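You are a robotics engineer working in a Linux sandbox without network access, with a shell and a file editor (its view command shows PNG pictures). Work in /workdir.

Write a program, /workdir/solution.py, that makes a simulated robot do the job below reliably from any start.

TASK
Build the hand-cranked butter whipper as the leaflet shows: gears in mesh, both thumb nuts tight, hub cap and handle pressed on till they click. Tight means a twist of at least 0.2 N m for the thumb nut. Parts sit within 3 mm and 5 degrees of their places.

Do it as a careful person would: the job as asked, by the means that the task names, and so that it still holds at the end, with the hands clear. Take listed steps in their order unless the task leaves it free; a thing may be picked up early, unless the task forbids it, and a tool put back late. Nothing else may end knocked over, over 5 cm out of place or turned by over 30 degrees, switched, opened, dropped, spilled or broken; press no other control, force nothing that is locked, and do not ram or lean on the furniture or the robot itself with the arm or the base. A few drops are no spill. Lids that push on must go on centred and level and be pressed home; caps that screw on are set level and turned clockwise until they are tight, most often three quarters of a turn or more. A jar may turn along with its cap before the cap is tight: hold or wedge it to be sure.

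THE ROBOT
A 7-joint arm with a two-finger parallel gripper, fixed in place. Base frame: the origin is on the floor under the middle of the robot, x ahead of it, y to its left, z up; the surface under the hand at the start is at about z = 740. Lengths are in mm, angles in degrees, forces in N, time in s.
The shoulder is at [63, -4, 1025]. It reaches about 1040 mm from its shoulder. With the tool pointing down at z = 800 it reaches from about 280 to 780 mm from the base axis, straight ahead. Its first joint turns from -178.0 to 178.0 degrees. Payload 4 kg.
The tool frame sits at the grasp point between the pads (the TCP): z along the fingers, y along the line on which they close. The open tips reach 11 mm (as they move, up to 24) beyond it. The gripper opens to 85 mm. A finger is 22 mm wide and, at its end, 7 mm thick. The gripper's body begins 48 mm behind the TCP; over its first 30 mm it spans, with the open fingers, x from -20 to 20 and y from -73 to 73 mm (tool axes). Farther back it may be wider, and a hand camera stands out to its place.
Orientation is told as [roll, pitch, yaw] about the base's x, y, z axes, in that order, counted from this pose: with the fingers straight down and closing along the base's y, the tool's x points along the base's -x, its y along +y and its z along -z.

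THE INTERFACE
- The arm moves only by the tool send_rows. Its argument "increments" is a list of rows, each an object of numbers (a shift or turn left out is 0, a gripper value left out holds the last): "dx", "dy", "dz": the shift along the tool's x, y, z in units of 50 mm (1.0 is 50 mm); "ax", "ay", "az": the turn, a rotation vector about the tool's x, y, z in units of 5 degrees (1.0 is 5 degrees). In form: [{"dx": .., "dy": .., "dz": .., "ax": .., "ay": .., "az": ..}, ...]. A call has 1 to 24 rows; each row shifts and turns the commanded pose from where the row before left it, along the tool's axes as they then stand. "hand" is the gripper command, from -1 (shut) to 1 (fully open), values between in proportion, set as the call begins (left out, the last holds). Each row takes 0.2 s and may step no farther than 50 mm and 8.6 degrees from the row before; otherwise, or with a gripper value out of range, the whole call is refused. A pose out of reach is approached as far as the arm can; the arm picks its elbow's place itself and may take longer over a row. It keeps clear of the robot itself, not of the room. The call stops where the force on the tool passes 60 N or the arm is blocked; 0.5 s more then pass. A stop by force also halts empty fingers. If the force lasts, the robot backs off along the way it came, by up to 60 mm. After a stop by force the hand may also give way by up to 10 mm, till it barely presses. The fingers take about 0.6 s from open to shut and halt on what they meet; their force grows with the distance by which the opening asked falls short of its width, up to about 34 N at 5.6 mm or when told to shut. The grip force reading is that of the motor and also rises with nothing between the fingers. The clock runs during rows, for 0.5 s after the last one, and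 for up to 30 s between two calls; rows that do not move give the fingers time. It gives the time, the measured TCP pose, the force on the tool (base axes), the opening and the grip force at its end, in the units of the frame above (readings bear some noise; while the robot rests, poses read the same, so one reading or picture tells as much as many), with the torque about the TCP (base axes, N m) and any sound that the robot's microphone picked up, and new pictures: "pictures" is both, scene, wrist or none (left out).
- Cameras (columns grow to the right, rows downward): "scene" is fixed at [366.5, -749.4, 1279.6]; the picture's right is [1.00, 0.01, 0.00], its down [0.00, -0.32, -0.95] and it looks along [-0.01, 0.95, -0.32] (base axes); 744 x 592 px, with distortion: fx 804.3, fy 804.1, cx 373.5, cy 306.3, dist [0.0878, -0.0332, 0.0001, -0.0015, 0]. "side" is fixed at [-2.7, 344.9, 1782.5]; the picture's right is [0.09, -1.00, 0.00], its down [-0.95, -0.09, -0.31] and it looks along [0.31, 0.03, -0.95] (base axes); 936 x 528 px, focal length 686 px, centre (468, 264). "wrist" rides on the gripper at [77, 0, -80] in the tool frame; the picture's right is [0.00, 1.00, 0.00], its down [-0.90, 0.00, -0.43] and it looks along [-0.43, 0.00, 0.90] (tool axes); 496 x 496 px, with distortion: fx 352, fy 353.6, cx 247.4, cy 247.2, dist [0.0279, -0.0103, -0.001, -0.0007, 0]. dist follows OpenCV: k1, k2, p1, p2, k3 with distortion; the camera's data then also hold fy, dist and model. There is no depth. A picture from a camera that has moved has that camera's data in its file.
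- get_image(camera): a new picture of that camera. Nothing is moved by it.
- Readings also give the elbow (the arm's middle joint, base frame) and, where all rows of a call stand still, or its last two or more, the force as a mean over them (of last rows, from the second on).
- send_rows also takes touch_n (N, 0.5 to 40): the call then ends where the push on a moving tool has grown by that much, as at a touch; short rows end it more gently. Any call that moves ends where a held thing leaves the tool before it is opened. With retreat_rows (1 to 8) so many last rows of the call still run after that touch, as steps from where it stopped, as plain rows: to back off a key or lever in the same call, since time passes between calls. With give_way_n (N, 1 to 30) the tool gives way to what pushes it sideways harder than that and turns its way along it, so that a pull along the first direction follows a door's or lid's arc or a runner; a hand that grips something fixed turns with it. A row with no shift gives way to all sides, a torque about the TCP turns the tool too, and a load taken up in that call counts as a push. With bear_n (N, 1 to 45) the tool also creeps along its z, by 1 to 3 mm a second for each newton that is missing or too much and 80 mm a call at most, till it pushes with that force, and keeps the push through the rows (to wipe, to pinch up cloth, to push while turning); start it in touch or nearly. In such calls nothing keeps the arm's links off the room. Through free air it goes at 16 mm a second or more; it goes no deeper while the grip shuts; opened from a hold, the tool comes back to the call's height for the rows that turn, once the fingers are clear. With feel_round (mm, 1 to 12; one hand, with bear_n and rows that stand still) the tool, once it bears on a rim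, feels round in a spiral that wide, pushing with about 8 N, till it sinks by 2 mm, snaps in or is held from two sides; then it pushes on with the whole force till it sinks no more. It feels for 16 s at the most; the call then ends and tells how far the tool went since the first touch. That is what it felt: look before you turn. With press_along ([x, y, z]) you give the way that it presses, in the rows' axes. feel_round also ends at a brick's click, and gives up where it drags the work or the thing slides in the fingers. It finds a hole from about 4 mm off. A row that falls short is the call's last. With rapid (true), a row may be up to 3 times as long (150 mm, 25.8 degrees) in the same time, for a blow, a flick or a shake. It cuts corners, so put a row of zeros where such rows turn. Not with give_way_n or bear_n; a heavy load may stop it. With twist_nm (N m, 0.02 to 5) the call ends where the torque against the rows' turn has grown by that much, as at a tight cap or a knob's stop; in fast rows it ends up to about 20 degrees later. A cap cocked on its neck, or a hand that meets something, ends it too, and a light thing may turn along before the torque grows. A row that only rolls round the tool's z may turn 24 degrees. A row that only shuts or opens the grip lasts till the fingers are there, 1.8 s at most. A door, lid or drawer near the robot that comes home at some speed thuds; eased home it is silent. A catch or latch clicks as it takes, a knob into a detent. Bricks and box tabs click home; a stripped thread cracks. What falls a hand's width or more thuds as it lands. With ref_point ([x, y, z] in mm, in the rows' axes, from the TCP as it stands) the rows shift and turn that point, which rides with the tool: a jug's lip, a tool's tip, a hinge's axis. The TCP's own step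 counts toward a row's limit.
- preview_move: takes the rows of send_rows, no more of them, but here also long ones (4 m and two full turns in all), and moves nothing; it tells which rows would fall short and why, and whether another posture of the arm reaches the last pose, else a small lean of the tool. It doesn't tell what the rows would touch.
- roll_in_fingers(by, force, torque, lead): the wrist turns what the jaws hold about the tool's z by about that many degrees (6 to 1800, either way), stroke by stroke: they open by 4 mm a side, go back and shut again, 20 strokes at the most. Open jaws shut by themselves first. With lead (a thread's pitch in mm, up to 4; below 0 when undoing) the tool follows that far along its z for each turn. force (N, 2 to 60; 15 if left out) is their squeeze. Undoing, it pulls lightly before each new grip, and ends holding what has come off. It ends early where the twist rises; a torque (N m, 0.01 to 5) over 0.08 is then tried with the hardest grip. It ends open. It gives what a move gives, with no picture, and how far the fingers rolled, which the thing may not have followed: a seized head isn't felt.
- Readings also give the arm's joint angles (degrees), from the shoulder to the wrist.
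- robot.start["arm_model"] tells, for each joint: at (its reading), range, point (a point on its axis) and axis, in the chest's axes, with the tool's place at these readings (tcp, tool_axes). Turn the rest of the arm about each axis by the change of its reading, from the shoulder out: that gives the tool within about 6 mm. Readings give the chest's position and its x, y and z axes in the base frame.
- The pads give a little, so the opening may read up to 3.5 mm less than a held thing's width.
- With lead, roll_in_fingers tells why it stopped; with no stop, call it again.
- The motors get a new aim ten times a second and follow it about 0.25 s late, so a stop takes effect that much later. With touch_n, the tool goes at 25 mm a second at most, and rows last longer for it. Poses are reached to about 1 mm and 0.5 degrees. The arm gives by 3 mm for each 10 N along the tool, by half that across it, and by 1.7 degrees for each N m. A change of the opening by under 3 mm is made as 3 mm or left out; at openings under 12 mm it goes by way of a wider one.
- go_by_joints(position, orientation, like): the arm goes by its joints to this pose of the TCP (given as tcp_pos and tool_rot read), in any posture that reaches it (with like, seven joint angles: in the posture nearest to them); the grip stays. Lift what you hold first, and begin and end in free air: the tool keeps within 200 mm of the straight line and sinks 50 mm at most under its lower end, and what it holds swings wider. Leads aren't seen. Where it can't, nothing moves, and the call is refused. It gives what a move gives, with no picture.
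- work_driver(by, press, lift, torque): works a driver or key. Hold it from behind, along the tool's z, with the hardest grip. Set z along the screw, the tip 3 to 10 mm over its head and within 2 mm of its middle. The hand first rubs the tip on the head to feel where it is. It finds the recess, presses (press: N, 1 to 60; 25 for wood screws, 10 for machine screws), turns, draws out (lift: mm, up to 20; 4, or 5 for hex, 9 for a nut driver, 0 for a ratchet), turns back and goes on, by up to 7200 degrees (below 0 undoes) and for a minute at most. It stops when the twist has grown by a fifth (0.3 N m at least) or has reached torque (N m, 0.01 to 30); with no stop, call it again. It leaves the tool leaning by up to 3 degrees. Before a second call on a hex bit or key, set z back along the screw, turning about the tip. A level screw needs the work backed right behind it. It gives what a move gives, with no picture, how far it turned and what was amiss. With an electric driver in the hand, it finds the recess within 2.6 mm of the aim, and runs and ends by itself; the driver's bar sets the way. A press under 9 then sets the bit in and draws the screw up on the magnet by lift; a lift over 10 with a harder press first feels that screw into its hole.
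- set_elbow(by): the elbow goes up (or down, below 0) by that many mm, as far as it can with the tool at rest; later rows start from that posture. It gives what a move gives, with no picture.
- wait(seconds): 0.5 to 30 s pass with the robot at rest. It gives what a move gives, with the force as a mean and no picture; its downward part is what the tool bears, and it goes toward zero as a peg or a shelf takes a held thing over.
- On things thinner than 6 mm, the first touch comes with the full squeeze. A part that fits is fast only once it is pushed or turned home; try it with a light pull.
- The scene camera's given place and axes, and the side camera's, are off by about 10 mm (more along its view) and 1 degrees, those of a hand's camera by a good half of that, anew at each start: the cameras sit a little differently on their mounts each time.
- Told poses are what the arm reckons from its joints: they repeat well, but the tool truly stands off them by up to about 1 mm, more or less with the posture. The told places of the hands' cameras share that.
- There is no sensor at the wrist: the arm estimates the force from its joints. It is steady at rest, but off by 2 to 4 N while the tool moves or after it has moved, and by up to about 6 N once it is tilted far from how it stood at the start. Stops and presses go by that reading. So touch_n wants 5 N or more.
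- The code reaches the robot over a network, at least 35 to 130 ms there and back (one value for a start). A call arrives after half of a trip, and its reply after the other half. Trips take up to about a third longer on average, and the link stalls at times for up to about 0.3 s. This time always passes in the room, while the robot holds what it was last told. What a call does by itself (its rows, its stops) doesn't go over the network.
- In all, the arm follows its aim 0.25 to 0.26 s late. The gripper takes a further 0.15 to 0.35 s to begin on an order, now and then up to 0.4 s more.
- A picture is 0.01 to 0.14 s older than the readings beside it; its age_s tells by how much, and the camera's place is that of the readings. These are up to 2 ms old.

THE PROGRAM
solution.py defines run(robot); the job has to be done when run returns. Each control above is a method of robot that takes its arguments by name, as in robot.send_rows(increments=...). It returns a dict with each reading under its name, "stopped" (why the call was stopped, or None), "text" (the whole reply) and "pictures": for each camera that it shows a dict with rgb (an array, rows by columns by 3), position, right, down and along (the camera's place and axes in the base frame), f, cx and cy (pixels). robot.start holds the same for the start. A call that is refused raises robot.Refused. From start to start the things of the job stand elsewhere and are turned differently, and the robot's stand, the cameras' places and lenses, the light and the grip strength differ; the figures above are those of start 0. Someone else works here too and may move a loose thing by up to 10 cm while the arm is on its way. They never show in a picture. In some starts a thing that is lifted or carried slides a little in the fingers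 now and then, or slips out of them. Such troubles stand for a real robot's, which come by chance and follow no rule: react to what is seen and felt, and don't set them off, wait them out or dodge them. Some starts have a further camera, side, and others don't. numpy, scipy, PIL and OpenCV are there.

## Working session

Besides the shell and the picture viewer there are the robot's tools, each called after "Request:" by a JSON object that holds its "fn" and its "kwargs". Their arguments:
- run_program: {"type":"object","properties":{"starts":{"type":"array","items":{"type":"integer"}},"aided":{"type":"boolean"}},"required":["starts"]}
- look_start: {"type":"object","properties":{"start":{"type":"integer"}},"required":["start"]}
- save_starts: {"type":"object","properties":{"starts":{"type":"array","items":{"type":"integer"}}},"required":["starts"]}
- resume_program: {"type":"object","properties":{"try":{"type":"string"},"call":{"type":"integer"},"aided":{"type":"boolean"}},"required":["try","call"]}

Start 0 reads:
clock: 0.0
tcp_pos: [448.1, 307.7, 1035.2]
tool_rot: [0.0, 0.0, 0.0]
contact_force: [0.0, 0.0, 0.0]
ft_torque: [0.0, 0.0, 0.0]
finger_gap: 85.2
grasp_force: 0.0
joint angles: [34.7, 26.5, -5.7, 74.1, 2.5, 79.5, 139.6]
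elbow: [217.0, 102.0, 1402.2]
chest position: [-0.1, -0.0, 1025.0]
chest axes: [[1.0, 0.0, 0.0], [0.0, 1.0, 0.0], [0.0, 0.0, 1.0]]
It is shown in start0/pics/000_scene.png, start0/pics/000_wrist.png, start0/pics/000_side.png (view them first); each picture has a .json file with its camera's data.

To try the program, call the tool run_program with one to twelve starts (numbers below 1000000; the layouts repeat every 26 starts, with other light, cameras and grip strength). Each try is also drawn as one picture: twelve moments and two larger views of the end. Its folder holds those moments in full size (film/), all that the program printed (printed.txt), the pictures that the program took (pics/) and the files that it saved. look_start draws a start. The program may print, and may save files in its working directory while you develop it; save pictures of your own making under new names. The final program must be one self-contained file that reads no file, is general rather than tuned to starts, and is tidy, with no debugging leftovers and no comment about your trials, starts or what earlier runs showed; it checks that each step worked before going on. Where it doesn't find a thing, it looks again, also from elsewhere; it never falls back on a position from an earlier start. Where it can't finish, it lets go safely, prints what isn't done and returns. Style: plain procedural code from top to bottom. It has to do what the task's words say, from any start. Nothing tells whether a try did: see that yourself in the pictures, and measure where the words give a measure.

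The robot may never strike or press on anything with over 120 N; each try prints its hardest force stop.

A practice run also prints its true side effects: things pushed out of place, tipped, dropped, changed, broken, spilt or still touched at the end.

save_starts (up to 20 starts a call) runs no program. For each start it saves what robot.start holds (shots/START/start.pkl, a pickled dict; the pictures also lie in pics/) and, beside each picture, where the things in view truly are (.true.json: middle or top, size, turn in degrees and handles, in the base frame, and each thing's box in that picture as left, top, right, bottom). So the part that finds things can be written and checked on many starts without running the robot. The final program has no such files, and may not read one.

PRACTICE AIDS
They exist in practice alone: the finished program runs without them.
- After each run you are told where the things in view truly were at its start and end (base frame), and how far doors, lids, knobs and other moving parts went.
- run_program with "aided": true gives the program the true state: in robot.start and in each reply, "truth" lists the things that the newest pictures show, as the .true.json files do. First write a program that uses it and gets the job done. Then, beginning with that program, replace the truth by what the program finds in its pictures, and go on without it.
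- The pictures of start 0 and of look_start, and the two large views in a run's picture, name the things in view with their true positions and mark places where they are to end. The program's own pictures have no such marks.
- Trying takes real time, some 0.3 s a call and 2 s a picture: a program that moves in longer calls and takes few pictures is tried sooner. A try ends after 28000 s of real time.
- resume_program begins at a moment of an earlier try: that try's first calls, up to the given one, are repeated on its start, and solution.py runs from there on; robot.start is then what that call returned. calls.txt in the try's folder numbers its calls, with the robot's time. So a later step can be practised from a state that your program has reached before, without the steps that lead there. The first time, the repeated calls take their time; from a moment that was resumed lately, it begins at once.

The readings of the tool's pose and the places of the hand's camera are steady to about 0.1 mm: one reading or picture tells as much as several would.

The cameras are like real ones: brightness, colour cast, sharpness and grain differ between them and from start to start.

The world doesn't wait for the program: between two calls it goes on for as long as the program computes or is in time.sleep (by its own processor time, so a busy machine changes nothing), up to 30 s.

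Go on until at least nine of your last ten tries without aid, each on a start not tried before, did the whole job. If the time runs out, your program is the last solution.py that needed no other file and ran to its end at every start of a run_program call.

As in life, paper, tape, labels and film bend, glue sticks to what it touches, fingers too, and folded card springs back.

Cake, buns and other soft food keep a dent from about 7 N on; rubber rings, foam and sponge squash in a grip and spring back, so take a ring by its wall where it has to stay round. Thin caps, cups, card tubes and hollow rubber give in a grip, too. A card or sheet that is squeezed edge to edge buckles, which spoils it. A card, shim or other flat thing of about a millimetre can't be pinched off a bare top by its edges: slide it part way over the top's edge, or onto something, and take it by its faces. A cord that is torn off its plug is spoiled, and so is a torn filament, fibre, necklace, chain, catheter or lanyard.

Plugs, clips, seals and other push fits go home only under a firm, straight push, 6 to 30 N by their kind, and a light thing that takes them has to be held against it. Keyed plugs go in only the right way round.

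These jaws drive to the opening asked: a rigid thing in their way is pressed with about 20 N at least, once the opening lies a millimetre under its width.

```bash
cd /workdir; ls -laR . | head -50; cat start0/pics/*.json; nproc; free -g; python3 -V
```

```text
.:
total 16
drwxr-xr-x  4 agent agent 4096 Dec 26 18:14 .
drwxr-xr-x 22 root  root  4096 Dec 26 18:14 ..
drwxr-xr-x  2 agent agent 4096 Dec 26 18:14 pics
drwxr-xr-x  3 agent agent 4096 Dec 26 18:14 start0

./pics:
total 8
drwxr-xr-x 2 agent agent 4096 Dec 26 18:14 .
drwxr-xr-x 4 agent agent 4096 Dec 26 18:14 ..

./start0:
total 12
drwxr-xr-x 3 agent agent 4096 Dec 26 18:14 .
drwxr-xr-x 4 agent agent 4096 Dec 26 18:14 ..
drwxr-xr-x 2 agent agent 4096 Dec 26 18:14 pics

./start0/pics:
total 1760
drwxr-xr-x 2 agent agent   4096 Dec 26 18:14 .
drwxr-xr-x 3 agent agent   4096 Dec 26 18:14 ..
-rw-r--r-- 1 agent agent    272 Jan  1  1970 000_scene.json
-rw-r--r-- 1 agent agent 646915 Jan  1  1970 000_scene.png
-rw-r--r-- 1 agent agent    195 Jan  1  1970 000_side.json
-rw-r--r-- 1 agent agent 753566 Jan  1  1970 000_side.png
-rw-r--r-- 1 agent agent    270 Jan  1  1970 000_wrist.json
-rw-r--r-- 1 agent agent 379073 Jan  1  1970 000_wrist.png
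{"position": [366.5, -749.4, 1279.6], "right": [1.0, 0.0053, 0.0], "down": [0.0017, -0.3173, -0.9483], "along": [-0.0051, 0.9483, -0.3173], "f": 804.3, "cx": 373.5, "cy": 306.3, "fy": 804.1, "dist": [0.0878, -0.0332, 0.0001, -0.0015, 0], "model": "radial", "age_s": 0.102}{"position": [-2.7, 344.9, 1782.5], "right": [0.0933, -0.9956, 0.0], "down": [-0.9455, -0.0886, -0.3132], "along": [0.3119, 0.0292, -0.9497], "f": 685.6, "cx": 468.0, "cy": 264.0, "age_s": 0.092}{"position": [370.9, 307.5, 1115.5], "right": [-0.0004, 1.0, -0.0001], "down": [0.9028, 0.0004, 0.4302], "along": [0.4302, 0.0, -0.9028], "f": 352.0, "cx": 247.4, "cy": 247.2, "fy": 353.6, "dist": [0.0279, -0.0103, -0.001, -0.0007, 0], "model": "radial", "age_s": 0.037}2
               total        used        free      shared  buff/cache   available
Mem:               3           0           3           0           0           3
Swap:              0           0           0
Python 3.13.15
```

View /workdir/start0/pics/000_scene.png

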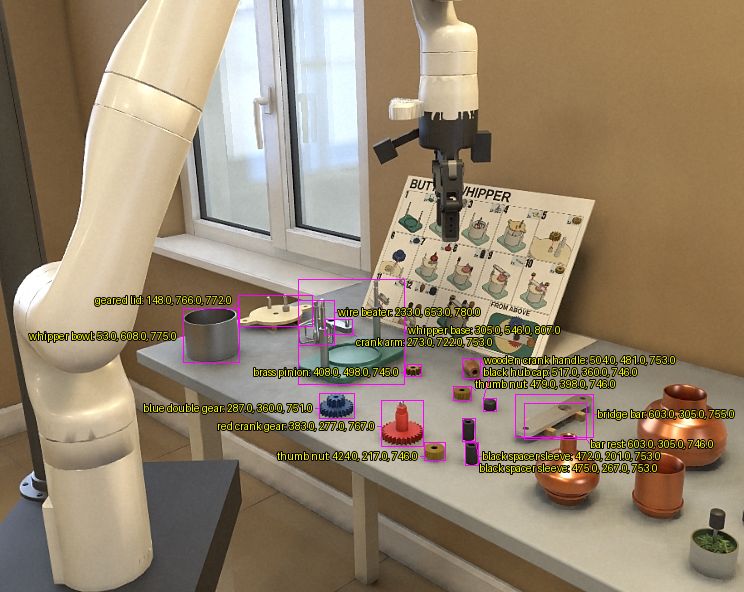

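View /workdir/start0/pics/000_wrist.png

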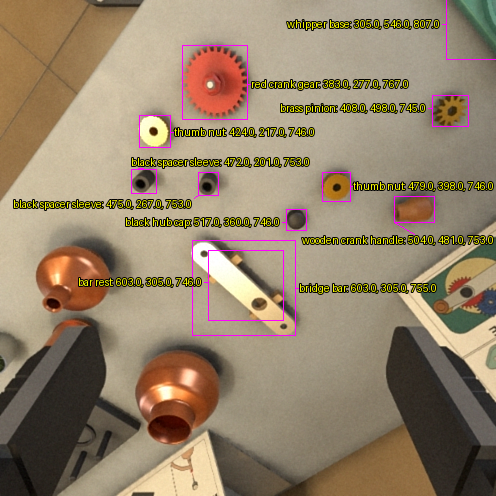

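View /workdir/start0/pics/000_side.png

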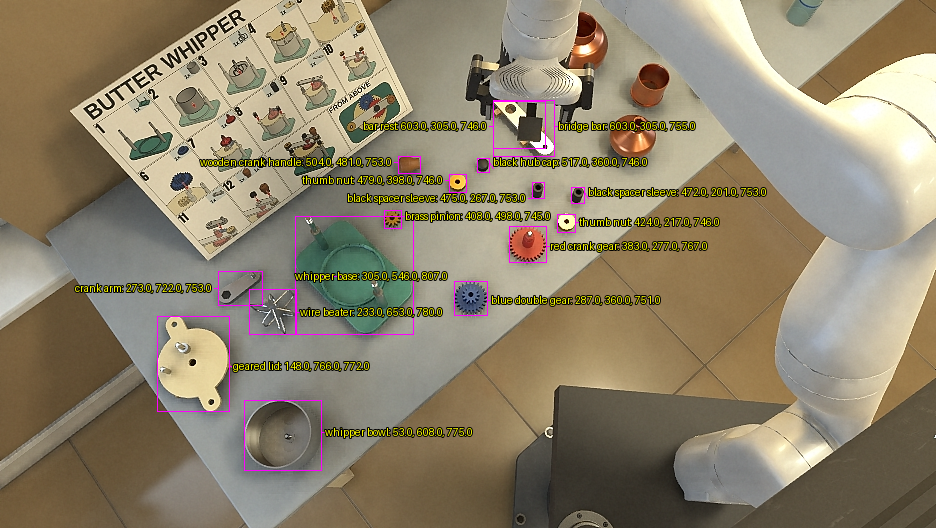

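Request:
{"fn": "save_starts", "kwargs": {"starts": [0,1,2,3,4,5,6,7,8,9,10,11,12]}}

```text
shots/0: start.pkl, pics/000_scene.true.json, pics/000_wrist.true.json, pics/000_side.true.json
shots/1: start.pkl, pics/000_scene.true.json, pics/000_wrist.true.json, pics/000_side.true.json
shots/2: start.pkl, pics/000_scene.true.json, pics/000_wrist.true.json, pics/000_side.true.json
shots/3: start.pkl, pics/000_scene.true.json, pics/000_wrist.true.json, pics/000_side.true.json
shots/4: start.pkl, pics/000_scene.true.json, pics/000_wrist.true.json, pics/000_side.true.json
shots/5: start.pkl, pics/000_scene.true.json, pics/000_wrist.true.json, pics/000_side.true.json
shots/6: start.pkl, pics/000_scene.true.json, pics/000_wrist.true.json, pics/000_side.true.json
shots/7: start.pkl, pics/000_scene.true.json, pics/000_wrist.true.json, pics/000_side.true.json
shots/8: start.pkl, pics/000_scene.true.json, pics/000_wrist.true.json, pics/000_side.true.json
shots/9: start.pkl, pics/000_scene.true.json, pics/000_wrist.true.json, pics/000_side.true.json
shots/10: start.pkl, pics/000_scene.true.json, pics/000_wrist.true.json, pics/000_side.true.json
shots/11: start.pkl, pics/000_scene.true.json, pics/000_wrist.true.json, pics/000_side.true.json
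shots/12: start.pkl, pics/000_scene.true.json, pics/000_wrist.true.json, pics/000_side.true.json
```

```bash
cd /workdir; ls -R shots/0; cat shots/0/pics/000_side.true.json; echo; python3 -c "
import pickle
d=pickle.load(open('shots/0/start.pkl','rb'))
for k,v in d.items():
    if k=='pictures':
        for c,p in v.items(): print(c,{a:(b if a!='rgb' else b.shape) for a,b in p.items()})
    else: print(k,v)
"; pip list 2>/dev/null; which gcc g++ cc clang
```

```text
shots/0:
pics
start.pkl

shots/0/pics:
000_scene.json
000_scene.png
000_scene.true.json
000_side.json
000_side.png
000_side.true.json
000_wrist.json
000_wrist.png
000_wrist.true.json
{"time_s": 0.0, "things": [{"name": "whipper base", "centre": [305.0, 546.0, 807.0], "size": [176.0, 112.0, 134.0], "yaw": -129.0, "tilt": 0, "foot_top_z": [740.0, 874.0], "box": [295, 216, 413, 334]}, {"name": "whipper bowl", "centre": [53.0, 608.0, 775.0], "size": [92.0, 92.0, 70.0], "yaw": 44.0, "tilt": 0, "foot_top_z": [740.0, 810.0], "box": [244, 400, 321, 470]}, {"name": "geared lid", "centre": [148.0, 766.0, 772.0], "size": [162.0, 104.0, 40.0], "yaw": 36.0, "tilt": 0, "foot_top_z": [752.0, 792.0], "box": [157, 316, 229, 411]}, {"name": "bridge bar", "centre": [603.0, 305.0, 755.0], "size": [164.0, 28.0, 6.0], "yaw": 43.0, "tilt": 0, "foot_top_z": [752.0, 758.0], "box": [493, 100, 554, 156]}, {"name": "wire beater", "centre": [233.0, 653.0, 780.0], "size": [69.0, 69.0, 80.0], "yaw": 28.0, "tilt": 0, "foot_top_z": [740.0, 820.0], "box": [249, 289, 296, 334]}, {"name": "brass pinion", "centre": [408.0, 498.0, 745.0], "size": [27.0, 27.0, 10.0], "yaw": -136.0, "tilt": 0, "foot_top_z": [740.0, 750.0], "box": [384, 210, 401, 228]}, {"name": "blue double gear", "centre": [287.0, 360.0, 751.0], "size": [51.0, 51.0, 23.0], "yaw":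 127.0, "tilt": 0, "foot_top_z": [740.0, 763.0], "box": [454, 281, 487, 315]}, {"name": "red crank gear", "centre": [383.0, 277.0, 767.0], "size": [59.0, 59.0, 54.0], "yaw": -106.0, "tilt": 0, "foot_top_z": [740.0, 794.0], "box": [509, 226, 546, 262]}, {"name": "crank arm", "centre": [273.0, 722.0, 753.0], "size": [71.0, 28.0, 26.0], "yaw": -48.0, "tilt": 0, "foot_top_z": [740.0, 766.0], "box": [218, 271, 262, 305]}, {"name": "black spacer sleeve", "centre": [472.0, 201.0, 753.0], "size": [17.0, 17.0, 26.0], "yaw": 69.0, "tilt": 0, "foot_top_z": [740.0, 766.0], "box": [571, 187, 584, 203]}, {"name": "black spacer sleeve", "centre": [475.0, 267.0, 753.0], "size": [17.0, 17.0, 26.0], "yaw": 85.0, "tilt": 0, "foot_top_z": [740.0, 766.0], "box": [532, 182, 544, 198]}, {"name": "thumb nut", "centre": [424.0, 217.0, 746.0], "size": [27.0, 27.0, 13.0], "yaw": 47.0, "tilt": 0, "foot_top_z": [740.0, 753.0], "box": [557, 214, 575, 232]}, {"name": "thumb nut", "centre": [479.0, 398.0, 746.0], "size": [27.0, 27.0, 13.0], "yaw": 141.0, "tilt": 0, "foot_top_z": [740.0, 753.0], "box": [449, 174, 466, 192]}, {"name": "black hub cap", "centre": [517.0, 360.0, 746.0], "size": [20.0, 20.0, 13.0], "yaw": 102.0, "tilt": 0, "foot_top_z": [740.0, 753.0], "box": [477, 158, 489, 172]}, {"name": "wooden crank handle", "centre": [504.0, 481.0, 753.0], "size": [26.0, 26.0, 35.0], "yaw": 101.0, "tilt": 90, "foot_top_z": [740.0, 766.0], "box": [398, 156, 420, 173]}, {"name": "bar rest", "centre": [603.0, 305.0, 746.0], "size": [48.0, 82.0, 12.0], "yaw": -47.0, "tilt": 0, "foot_top_z": [740.0, 752.0], "box": [493, 101, 545, 148]}]}
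stopped None
text clock: 0.0
tcp_pos: [448.1, 307.7, 1035.2]
tool_rot: [0.0, 0.0, 0.0]
contact_force: [0.0, 0.0, 0.0]
ft_torque: [0.0, 0.0, 0.0]
finger_gap: 85.2
grasp_force: 0.0
joint angles: [34.7, 26.5, -5.7, 74.1, 2.5, 79.5, 139.6]
elbow: [217.0, 102.0, 1402.2]
chest position: [-0.1, -0.0, 1025.0]
chest axes: [[1.0, 0.0, 0.0], [0.0, 1.0, 0.0], [0.0, 0.0, 1.0]]
clock 0.0
tcp_pos [448.1, 307.7, 1035.2]
tool_rot [0.0, 0.0, 0.0]
contact_force [0.0, 0.0, 0.0]
ft_torque [0.0, 0.0, 0.0]
finger_gap 85.2
grasp_force 0.0
joint angles [34.7, 26.5, -5.7, 74.1, 2.5, 79.5, 139.6]
elbow [217.0, 102.0, 1402.2]
chest position [-0.1, -0.0, 1025.0]
chest axes [[1.0, 0.0, 0.0], [0.0, 1.0, 0.0], [0.0, 0.0, 1.0]]
scene {'position': array([ 366.5, -749.4, 1279.6]), 'right': array([1.    , 0.0053, 0.    ]), 'down': array([ 0.0017, -0.3173, -0.9483]), 'along': array([-0.0051,  0.9483, -0.3173]), 'f': 804.3, 'cx': 373.5, 'cy': 306.3, 'fy': 804.1, 'dist': array([ 0.0878, -0.0332,  0.0001, -0.0015,  0.    ]), 'model': 'radial', 'age_s': 0.102, 'rgb': (592, 744, 3)}
wrist {'position': array([ 370.9,  307.5, 1115.5]), 'right': array([-4.e-04,  1.e+00, -1.e-04]), 'down': array([9.028e-01, 4.000e-04, 4.302e-01]), 'along': array([ 0.4302,  0.    , -0.9028]), 'f': 352.0, 'cx': 247.4, 'cy': 247.2, 'fy': 353.6, 'dist': array([ 0.0279, -0.0103, -0.001 , -0.0007,  0.    ]), 'model': 'radial', 'age_s': 0.037, 'rgb': (496, 496, 3)}
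side {'position': array([  -2.7,  344.9, 1782.5]), 'right': array([ 0.0933, -0.9956,  0.    ]), 'down': array([-0.9455, -0.0886, -0.3132]), 'along': array([ 0.3119,  0.0292, -0.9497]), 'f': 685.6, 'cx': 468.0, 'cy': 264.0, 'age_s': 0.092, 'rgb': (528, 936, 3)}
arm_model {'at': [34.74, 26.51, -5.73, 74.09, 2.55, 79.51, 139.64], 'range': [[-175.0, 175.0], [-126.0, 126.0], [-175.0, 175.0], [2.0, 145.0], [-175.0, 175.0], [-117.0, 117.0], [-175.0, 175.0]], 'point': [[60.0, 0.0, -128.4], [63.1, -4.4, 0.0], [143.8, 43.8, 188.3], [216.9, 102.2, 376.8], [369.0, 239.8, 339.2], [448.3, 307.4, 319.9], [448.1, 307.7, 152.5]], 'axis': [[0.0, 0.0, 1.0], [-0.5699, 0.8217, 0.0], [-0.3667, -0.2543, -0.8949], [-0.6405, 0.7667, 0.0446], [-0.7495, -0.6366, 0.1818], [-0.6473, 0.7623, 0.0009], [0.0004, -0.0008, 1.0]], 'slides': [False, False, False, False, False, False, False], 'tcp': [448.1, 307.8, 10.4], 'tool_axes': [[-1.0, 0.0004, 0.0004], [0.0004, 1.0, 0.0008], [-0.0004, 0.0008, -1.0]]}which: no gcc in (/usr/local/sbin:/usr/local/bin:/usr/sbin:/usr/bin:/sbin:/bin)
which: no g++ in (/usr/local/sbin:/usr/local/bin:/usr/sbin:/usr/bin:/sbin:/bin)
which: no cc in (/usr/local/sbin:/usr/local/bin:/usr/sbin:/usr/bin:/sbin:/bin)
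which: no clang in (/usr/local/sbin:/usr/local/bin:/usr/sbin:/usr/bin:/sbin:/bin)
```

Request:
{"fn": "save_starts", "kwargs": {"starts": [13,14,15,16,17,18,19,20,21,22,23,24,25]}}

```text
shots/13: start.pkl, pics/000_scene.true.json, pics/000_wrist.true.json, pics/000_side.true.json
shots/14: start.pkl, pics/000_scene.true.json, pics/000_wrist.true.json, pics/000_side.true.json
shots/15: start.pkl, pics/000_scene.true.json, pics/000_wrist.true.json, pics/000_side.true.json
shots/16: start.pkl, pics/000_scene.true.json, pics/000_wrist.true.json, pics/000_side.true.json
shots/17: start.pkl, pics/000_scene.true.json, pics/000_wrist.true.json, pics/000_side.true.json
shots/18: start.pkl, pics/000_scene.true.json, pics/000_wrist.true.json, pics/000_side.true.json
shots/19: start.pkl, pics/000_scene.true.json, pics/000_wrist.true.json, pics/000_side.true.json
shots/20: start.pkl, pics/000_scene.true.json, pics/000_wrist.true.json, pics/000_side.true.json
shots/21: start.pkl, pics/000_scene.true.json, pics/000_wrist.true.json, pics/000_side.true.json
shots/22: start.pkl, pics/000_scene.true.json, pics/000_wrist.true.json, pics/000_side.true.json
shots/23: start.pkl, pics/000_scene.true.json, pics/000_wrist.true.json, pics/000_side.true.json
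shots/24: start.pkl, pics/000_scene.true.json, pics/000_wrist.true.json, pics/000_side.true.json
shots/25: start.pkl, pics/000_scene.true.json, pics/000_wrist.true.json, pics/000_side.true.json
```

```bash
cd /workdir; python3 -c "
import sys, numpy, scipy, cv2, PIL
print(numpy.__version__, scipy.__version__, cv2.__version__, PIL.__version__)
import pkgutil
print([m.name for m in pkgutil.iter_modules() if 'site-packages' in str(m.module_finder)])
"
mkdir -p tmp
python3 -c "
import pickle, cv2, numpy as np
for cam,sc in (('scene',0.66),('side',0.53),('wrist',0.6)):
  ims=[]
  for s in range(26):
    d=pickle.load(open(f'shots/{s}/start.pkl','rb'))
    if cam=='scene': print(s,d['tcp_pos'],d['tool_rot'],list(d['pictures']), [ (c,p['rgb'].shape[:2],p['f'],list(p['position'])) for c,p in d['pictures'].items() if c!='wrist'], d['pictures']['wrist']['rgb'].shape,d['pictures']['wrist']['f'])
    if cam not in d['pictures']: continue
    im=d['pictures'][cam]['rgb'][:,:,::-1]
    im=cv2.resize(im,(496,396) if cam=='scene' else (496,280) if cam=='side' else (330,330),interpolation=cv2.INTER_AREA).copy()
    cv2.putText(im,str(s),(5,25),0,0.8,(0,255,255),2)
    ims.append(im)
  n=4 if cam!='wrist' else 6
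  per=12 if cam=='scene' else 24
  for k in range(0,len(ims),per):
    sub=ims[k:k+per]
    while len(sub)%n: sub.append(ims[0]*0)
    cv2.imwrite(f'tmp/m_{cam}_{k//per}.jpg',np.vstack([np.hstack(sub[i:i+n]) for i in range(0,len(sub),n)]))
"
```

```text
2.3.5 1.16.1 4.12.0 12.3.0
['OpenGL', 'PIL', 'absl', 'etils', 'fsspec', 'glfw', 'importlib_resources', 'mujoco', 'numpy', 'scipy', 'typing_extensions', 'zipp']
0 [448.1, 307.7, 1035.2] [0.0, 0.0, 0.0] ['scene', 'wrist', 'side'] [('scene', (592, 744), 804.3, [np.float64(366.5), np.float64(-749.4), np.float64(1279.6)]), ('side', (528, 936), 685.6, [np.float64(-2.7), np.float64(344.9), np.float64(1782.5)])] (496, 496, 3) 352.0
1 [97.5, 363.2, 1081.7] [0.0, 0.0, 0.0] ['scene', 'wrist', 'side'] [('scene', (592, 744), 723.2, [np.float64(-659.5), np.float64(514.0), np.float64(1059.0)]), ('side', (528, 936), 562.5, [np.float64(213.5), np.float64(134.1), np.float64(1757.2)])] (496, 496, 3) 352.0
2 [270.0, 371.8, 1086.0] [0.0, 0.0, 0.1] ['scene', 'wrist', 'side'] [('scene', (592, 744), 727.7, [np.float64(-347.4), np.float64(736.9), np.float64(1276.1)]), ('side', (528, 936), 549.1, [np.float64(425.1), np.float64(81.8), np.float64(1764.8)])] (496, 496, 3) 352.0
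3 [166.6, 423.9, 1019.9] [0.1, -0.1, 0.0] ['scene', 'wrist', 'side'] [('scene', (592, 744), 804.3, [np.float64(-976.6), np.float64(377.5), np.float64(1095.0)]), ('side', (528, 936), 652.0, [np.float64(327.6), np.float64(43.1), np.float64(1719.9)])] (496, 496, 3) 352.0
4 [265.6, 343.2, 1040.2] [0.0, 0.0, 0.0] ['scene', 'wrist', 'side'] [('scene', (592, 744), 804.3, [np.float64(-906.1), np.float64(844.9), np.float64(1149.1)]), ('side', (528, 936), 725.3, [np.float64(-210.8), np.float64(489.4), np.float64(2072.2)])] (496, 496, 3) 352.0
5 [144.4, 442.9, 1048.0] [0.0, 0.1, 0.0] ['scene', 'wrist', 'side'] [('scene', (592, 744), 804.3, [np.float64(390.3), np.float64(-410.3), np.float64(1207.3)]), ('side', (528, 936), 685.4, [np.float64(279.8), np.float64(182.1), np.float64(1806.5)])] (496, 496, 3) 352.0
6 [317.3, 303.4, 1091.9] [0.0, 0.0, 0.0] ['scene', 'wrist', 'side'] [('scene', (592, 744), 804.3, [np.float64(565.7), np.float64(-725.5), np.float64(1355.0)]), ('side', (528, 936), 725.3, [np.float64(320.6), np.float64(344.6), np.float64(2194.6)])] (496, 496, 3) 352.0
7 [130.4, 419.9, 1074.2] [0.0, 0.0, 0.0] ['scene', 'wrist', 'side'] [('scene', (592, 744), 804.3, [np.float64(-543.6), np.float64(974.3), np.float64(1085.1)]), ('side', (528, 936), 568.2, [np.float64(267.6), np.float64(122.2), np.float64(1815.5)])] (496, 496, 3) 352.0
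8 [43.5, 457.5, 1029.1] [0.0, 0.0, 0.0] ['scene', 'wrist', 'side'] [('scene', (592, 744), 675.6, [np.float64(-470.9), np.float64(869.0), np.float64(1192.4)]), ('side', (528, 936), 569.9, [np.float64(361.3), np.float64(433.4), np.float64(1799.0)])] (496, 496, 3) 352.0
9 [459.1, 12.5, 1016.9] [-0.1, -0.1, 0.2] ['scene', 'wrist', 'side'] [('scene', (592, 744), 804.3, [np.float64(-519.7), np.float64(325.1), np.float64(1121.0)]), ('side', (528, 936), 725.3, [np.float64(223.5), np.float64(276.6), np.float64(1826.9)])] (496, 496, 3) 352.0
10 [87.3, 451.3, 1068.1] [0.0, 0.0, 0.0] ['scene', 'wrist', 'side'] [('scene', (592, 744), 735.0, [np.float64(672.0), np.float64(-206.3), np.float64(1100.3)]), ('side', (528, 936), 629.7, [np.float64(242.9), np.float64(189.4), np.float64(1758.6)])] (496, 496, 3) 352.0
11 [305.3, 343.8, 1041.7] [0.0, 0.0, 0.0] ['scene', 'wrist', 'side'] [('scene', (592, 744), 657.3, [np.float64(559.8), np.float64(-408.8), np.float64(1087.9)]), ('side', (528, 936), 556.6, [np.float64(-45.2), np.float64(526.7), np.float64(1778.3)])] (496, 496, 3) 352.0
12 [485.8, 93.6, 1016.1] [0.1, -0.1, 0.0] ['scene', 'wrist', 'side'] [('scene', (592, 744), 804.3, [np.float64(-88.2), np.float64(1064.9), np.float64(1243.6)]), ('side', (528, 936), 655.6, [np.float64(192.5), np.float64(544.2), np.float64(1784.1)])] (496, 496, 3) 352.0
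13 [199.2, 391.4, 1016.2] [0.0, 0.0, 0.0] ['scene', 'wrist', 'side'] [('scene', (592, 744), 752.0, [np.float64(-596.5), np.float64(404.6), np.float64(1121.2)]), ('side', (528, 936), 555.1, [np.float64(513.0), np.float64(429.7), np.float64(1820.7)])] (496, 496, 3) 352.0
14 [203.4, 413.0, 1005.6] [0.1, 0.0, -0.1] ['scene', 'wrist', 'side'] [('scene', (592, 744), 770.9, [np.float64(-399.5), np.float64(872.1), np.float64(1122.2)]), ('side', (528, 936), 564.8, [np.float64(386.6), np.float64(145.0), np.float64(1711.8)])] (496, 496, 3) 352.0
15 [462.6, 22.9, 1091.2] [0.0, -0.1, 0.0] ['scene', 'wrist', 'side'] [('scene', (592, 744), 800.5, [np.float64(-561.5), np.float64(758.8), np.float64(1072.1)]), ('side', (528, 936), 591.7, [np.float64(186.2), np.float64(208.4), np.float64(1806.5)])] (496, 496, 3) 352.0
16 [18.3, 459.5, 992.1] [0.0, 0.0, 0.0] ['scene', 'wrist', 'side'] [('scene', (592, 744), 750.9, [np.float64(562.8), np.float64(-302.7), np.float64(1084.7)]), ('side', (528, 936), 623.7, [np.float64(47.6), np.float64(435.9), np.float64(1756.3)])] (496, 496, 3) 352.0
17 [452.9, 137.5, 1032.7] [0.0, -0.1, -0.1] ['scene', 'wrist', 'side'] [('scene', (592, 744), 729.2, [np.float64(-528.1), np.float64(853.4), np.float64(1223.5)]), ('side', (528, 936), 651.1, [np.float64(-123.3), np.float64(411.3), np.float64(1758.8)])] (496, 496, 3) 352.0
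18 [404.5, 113.4, 1052.6] [0.1, -0.1, 0.0] ['scene', 'wrist', 'side'] [('scene', (592, 744), 804.3, [np.float64(-593.6), np.float64(890.7), np.float64(1119.9)]), ('side', (528, 936), 646.5, [np.float64(157.5), np.float64(391.5), np.float64(1858.5)])] (496, 496, 3) 352.0
19 [370.1, 264.5, 1067.1] [0.1, -0.1, 0.0] ['scene', 'wrist', 'side'] [('scene', (592, 744), 798.3, [np.float64(-538.7), np.float64(477.6), np.float64(1259.1)]), ('side', (528, 936), 510.7, [np.float64(175.4), np.float64(487.1), np.float64(1796.9)])] (496, 496, 3) 352.0
20 [455.0, 64.3, 1030.7] [0.0, 0.0, 0.0] ['scene', 'wrist', 'side'] [('scene', (592, 744), 804.3, [np.float64(-412.7), np.float64(931.3), np.float64(1184.4)]), ('side', (528, 936), 725.3, [np.float64(-1.0), np.float64(187.1), np.float64(2106.0)])] (496, 496, 3) 352.0
21 [438.7, 56.7, 1087.1] [0.0, -0.1, 0.2] ['scene', 'wrist', 'side'] [('scene', (592, 744), 743.0, [np.float64(95.5), np.float64(-545.2), np.float64(1082.3)]), ('side', (528, 936), 564.7, [np.float64(334.8), np.float64(480.1), np.float64(1769.6)])] (496, 496, 3) 352.0
22 [154.6, 479.7, 993.6] [0.0, 0.0, 0.0] ['scene', 'wrist', 'side'] [('scene', (592, 744), 746.9, [np.float64(378.3), np.float64(-481.2), np.float64(1163.8)]), ('side', (528, 936), 545.5, [np.float64(301.8), np.float64(250.8), np.float64(1849.7)])] (496, 496, 3) 352.0
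23 [544.1, -23.3, 997.7] [0.0, 0.0, 0.0] ['scene', 'wrist', 'side'] [('scene', (592, 744), 653.1, [np.float64(376.5), np.float64(-506.0), np.float64(1061.4)]), ('side', (528, 936), 520.6, [np.float64(233.7), np.float64(67.6), np.float64(1759.0)])] (496, 496, 3) 352.0
24 [459.2, -23.5, 1040.8] [0.0, 0.0, 0.0] ['scene', 'wrist', 'side'] [('scene', (592, 744), 804.3, [np.float64(-450.8), np.float64(825.0), np.float64(1138.9)]), ('side', (528, 936), 566.1, [np.float64(100.8), np.float64(299.6), np.float64(1799.1)])] (496, 496, 3) 352.0
25 [268.7, 372.3, 1023.3] [-0.1, -0.2, 0.2] ['scene', 'wrist', 'side'] [('scene', (592, 744), 713.7, [np.float64(-307.3), np.float64(918.1), np.float64(1254.7)]), ('side', (528, 936), 578.1, [np.float64(265.7), np.float64(415.1), np.float64(1780.4)])] (496, 496, 3) 352.0
```

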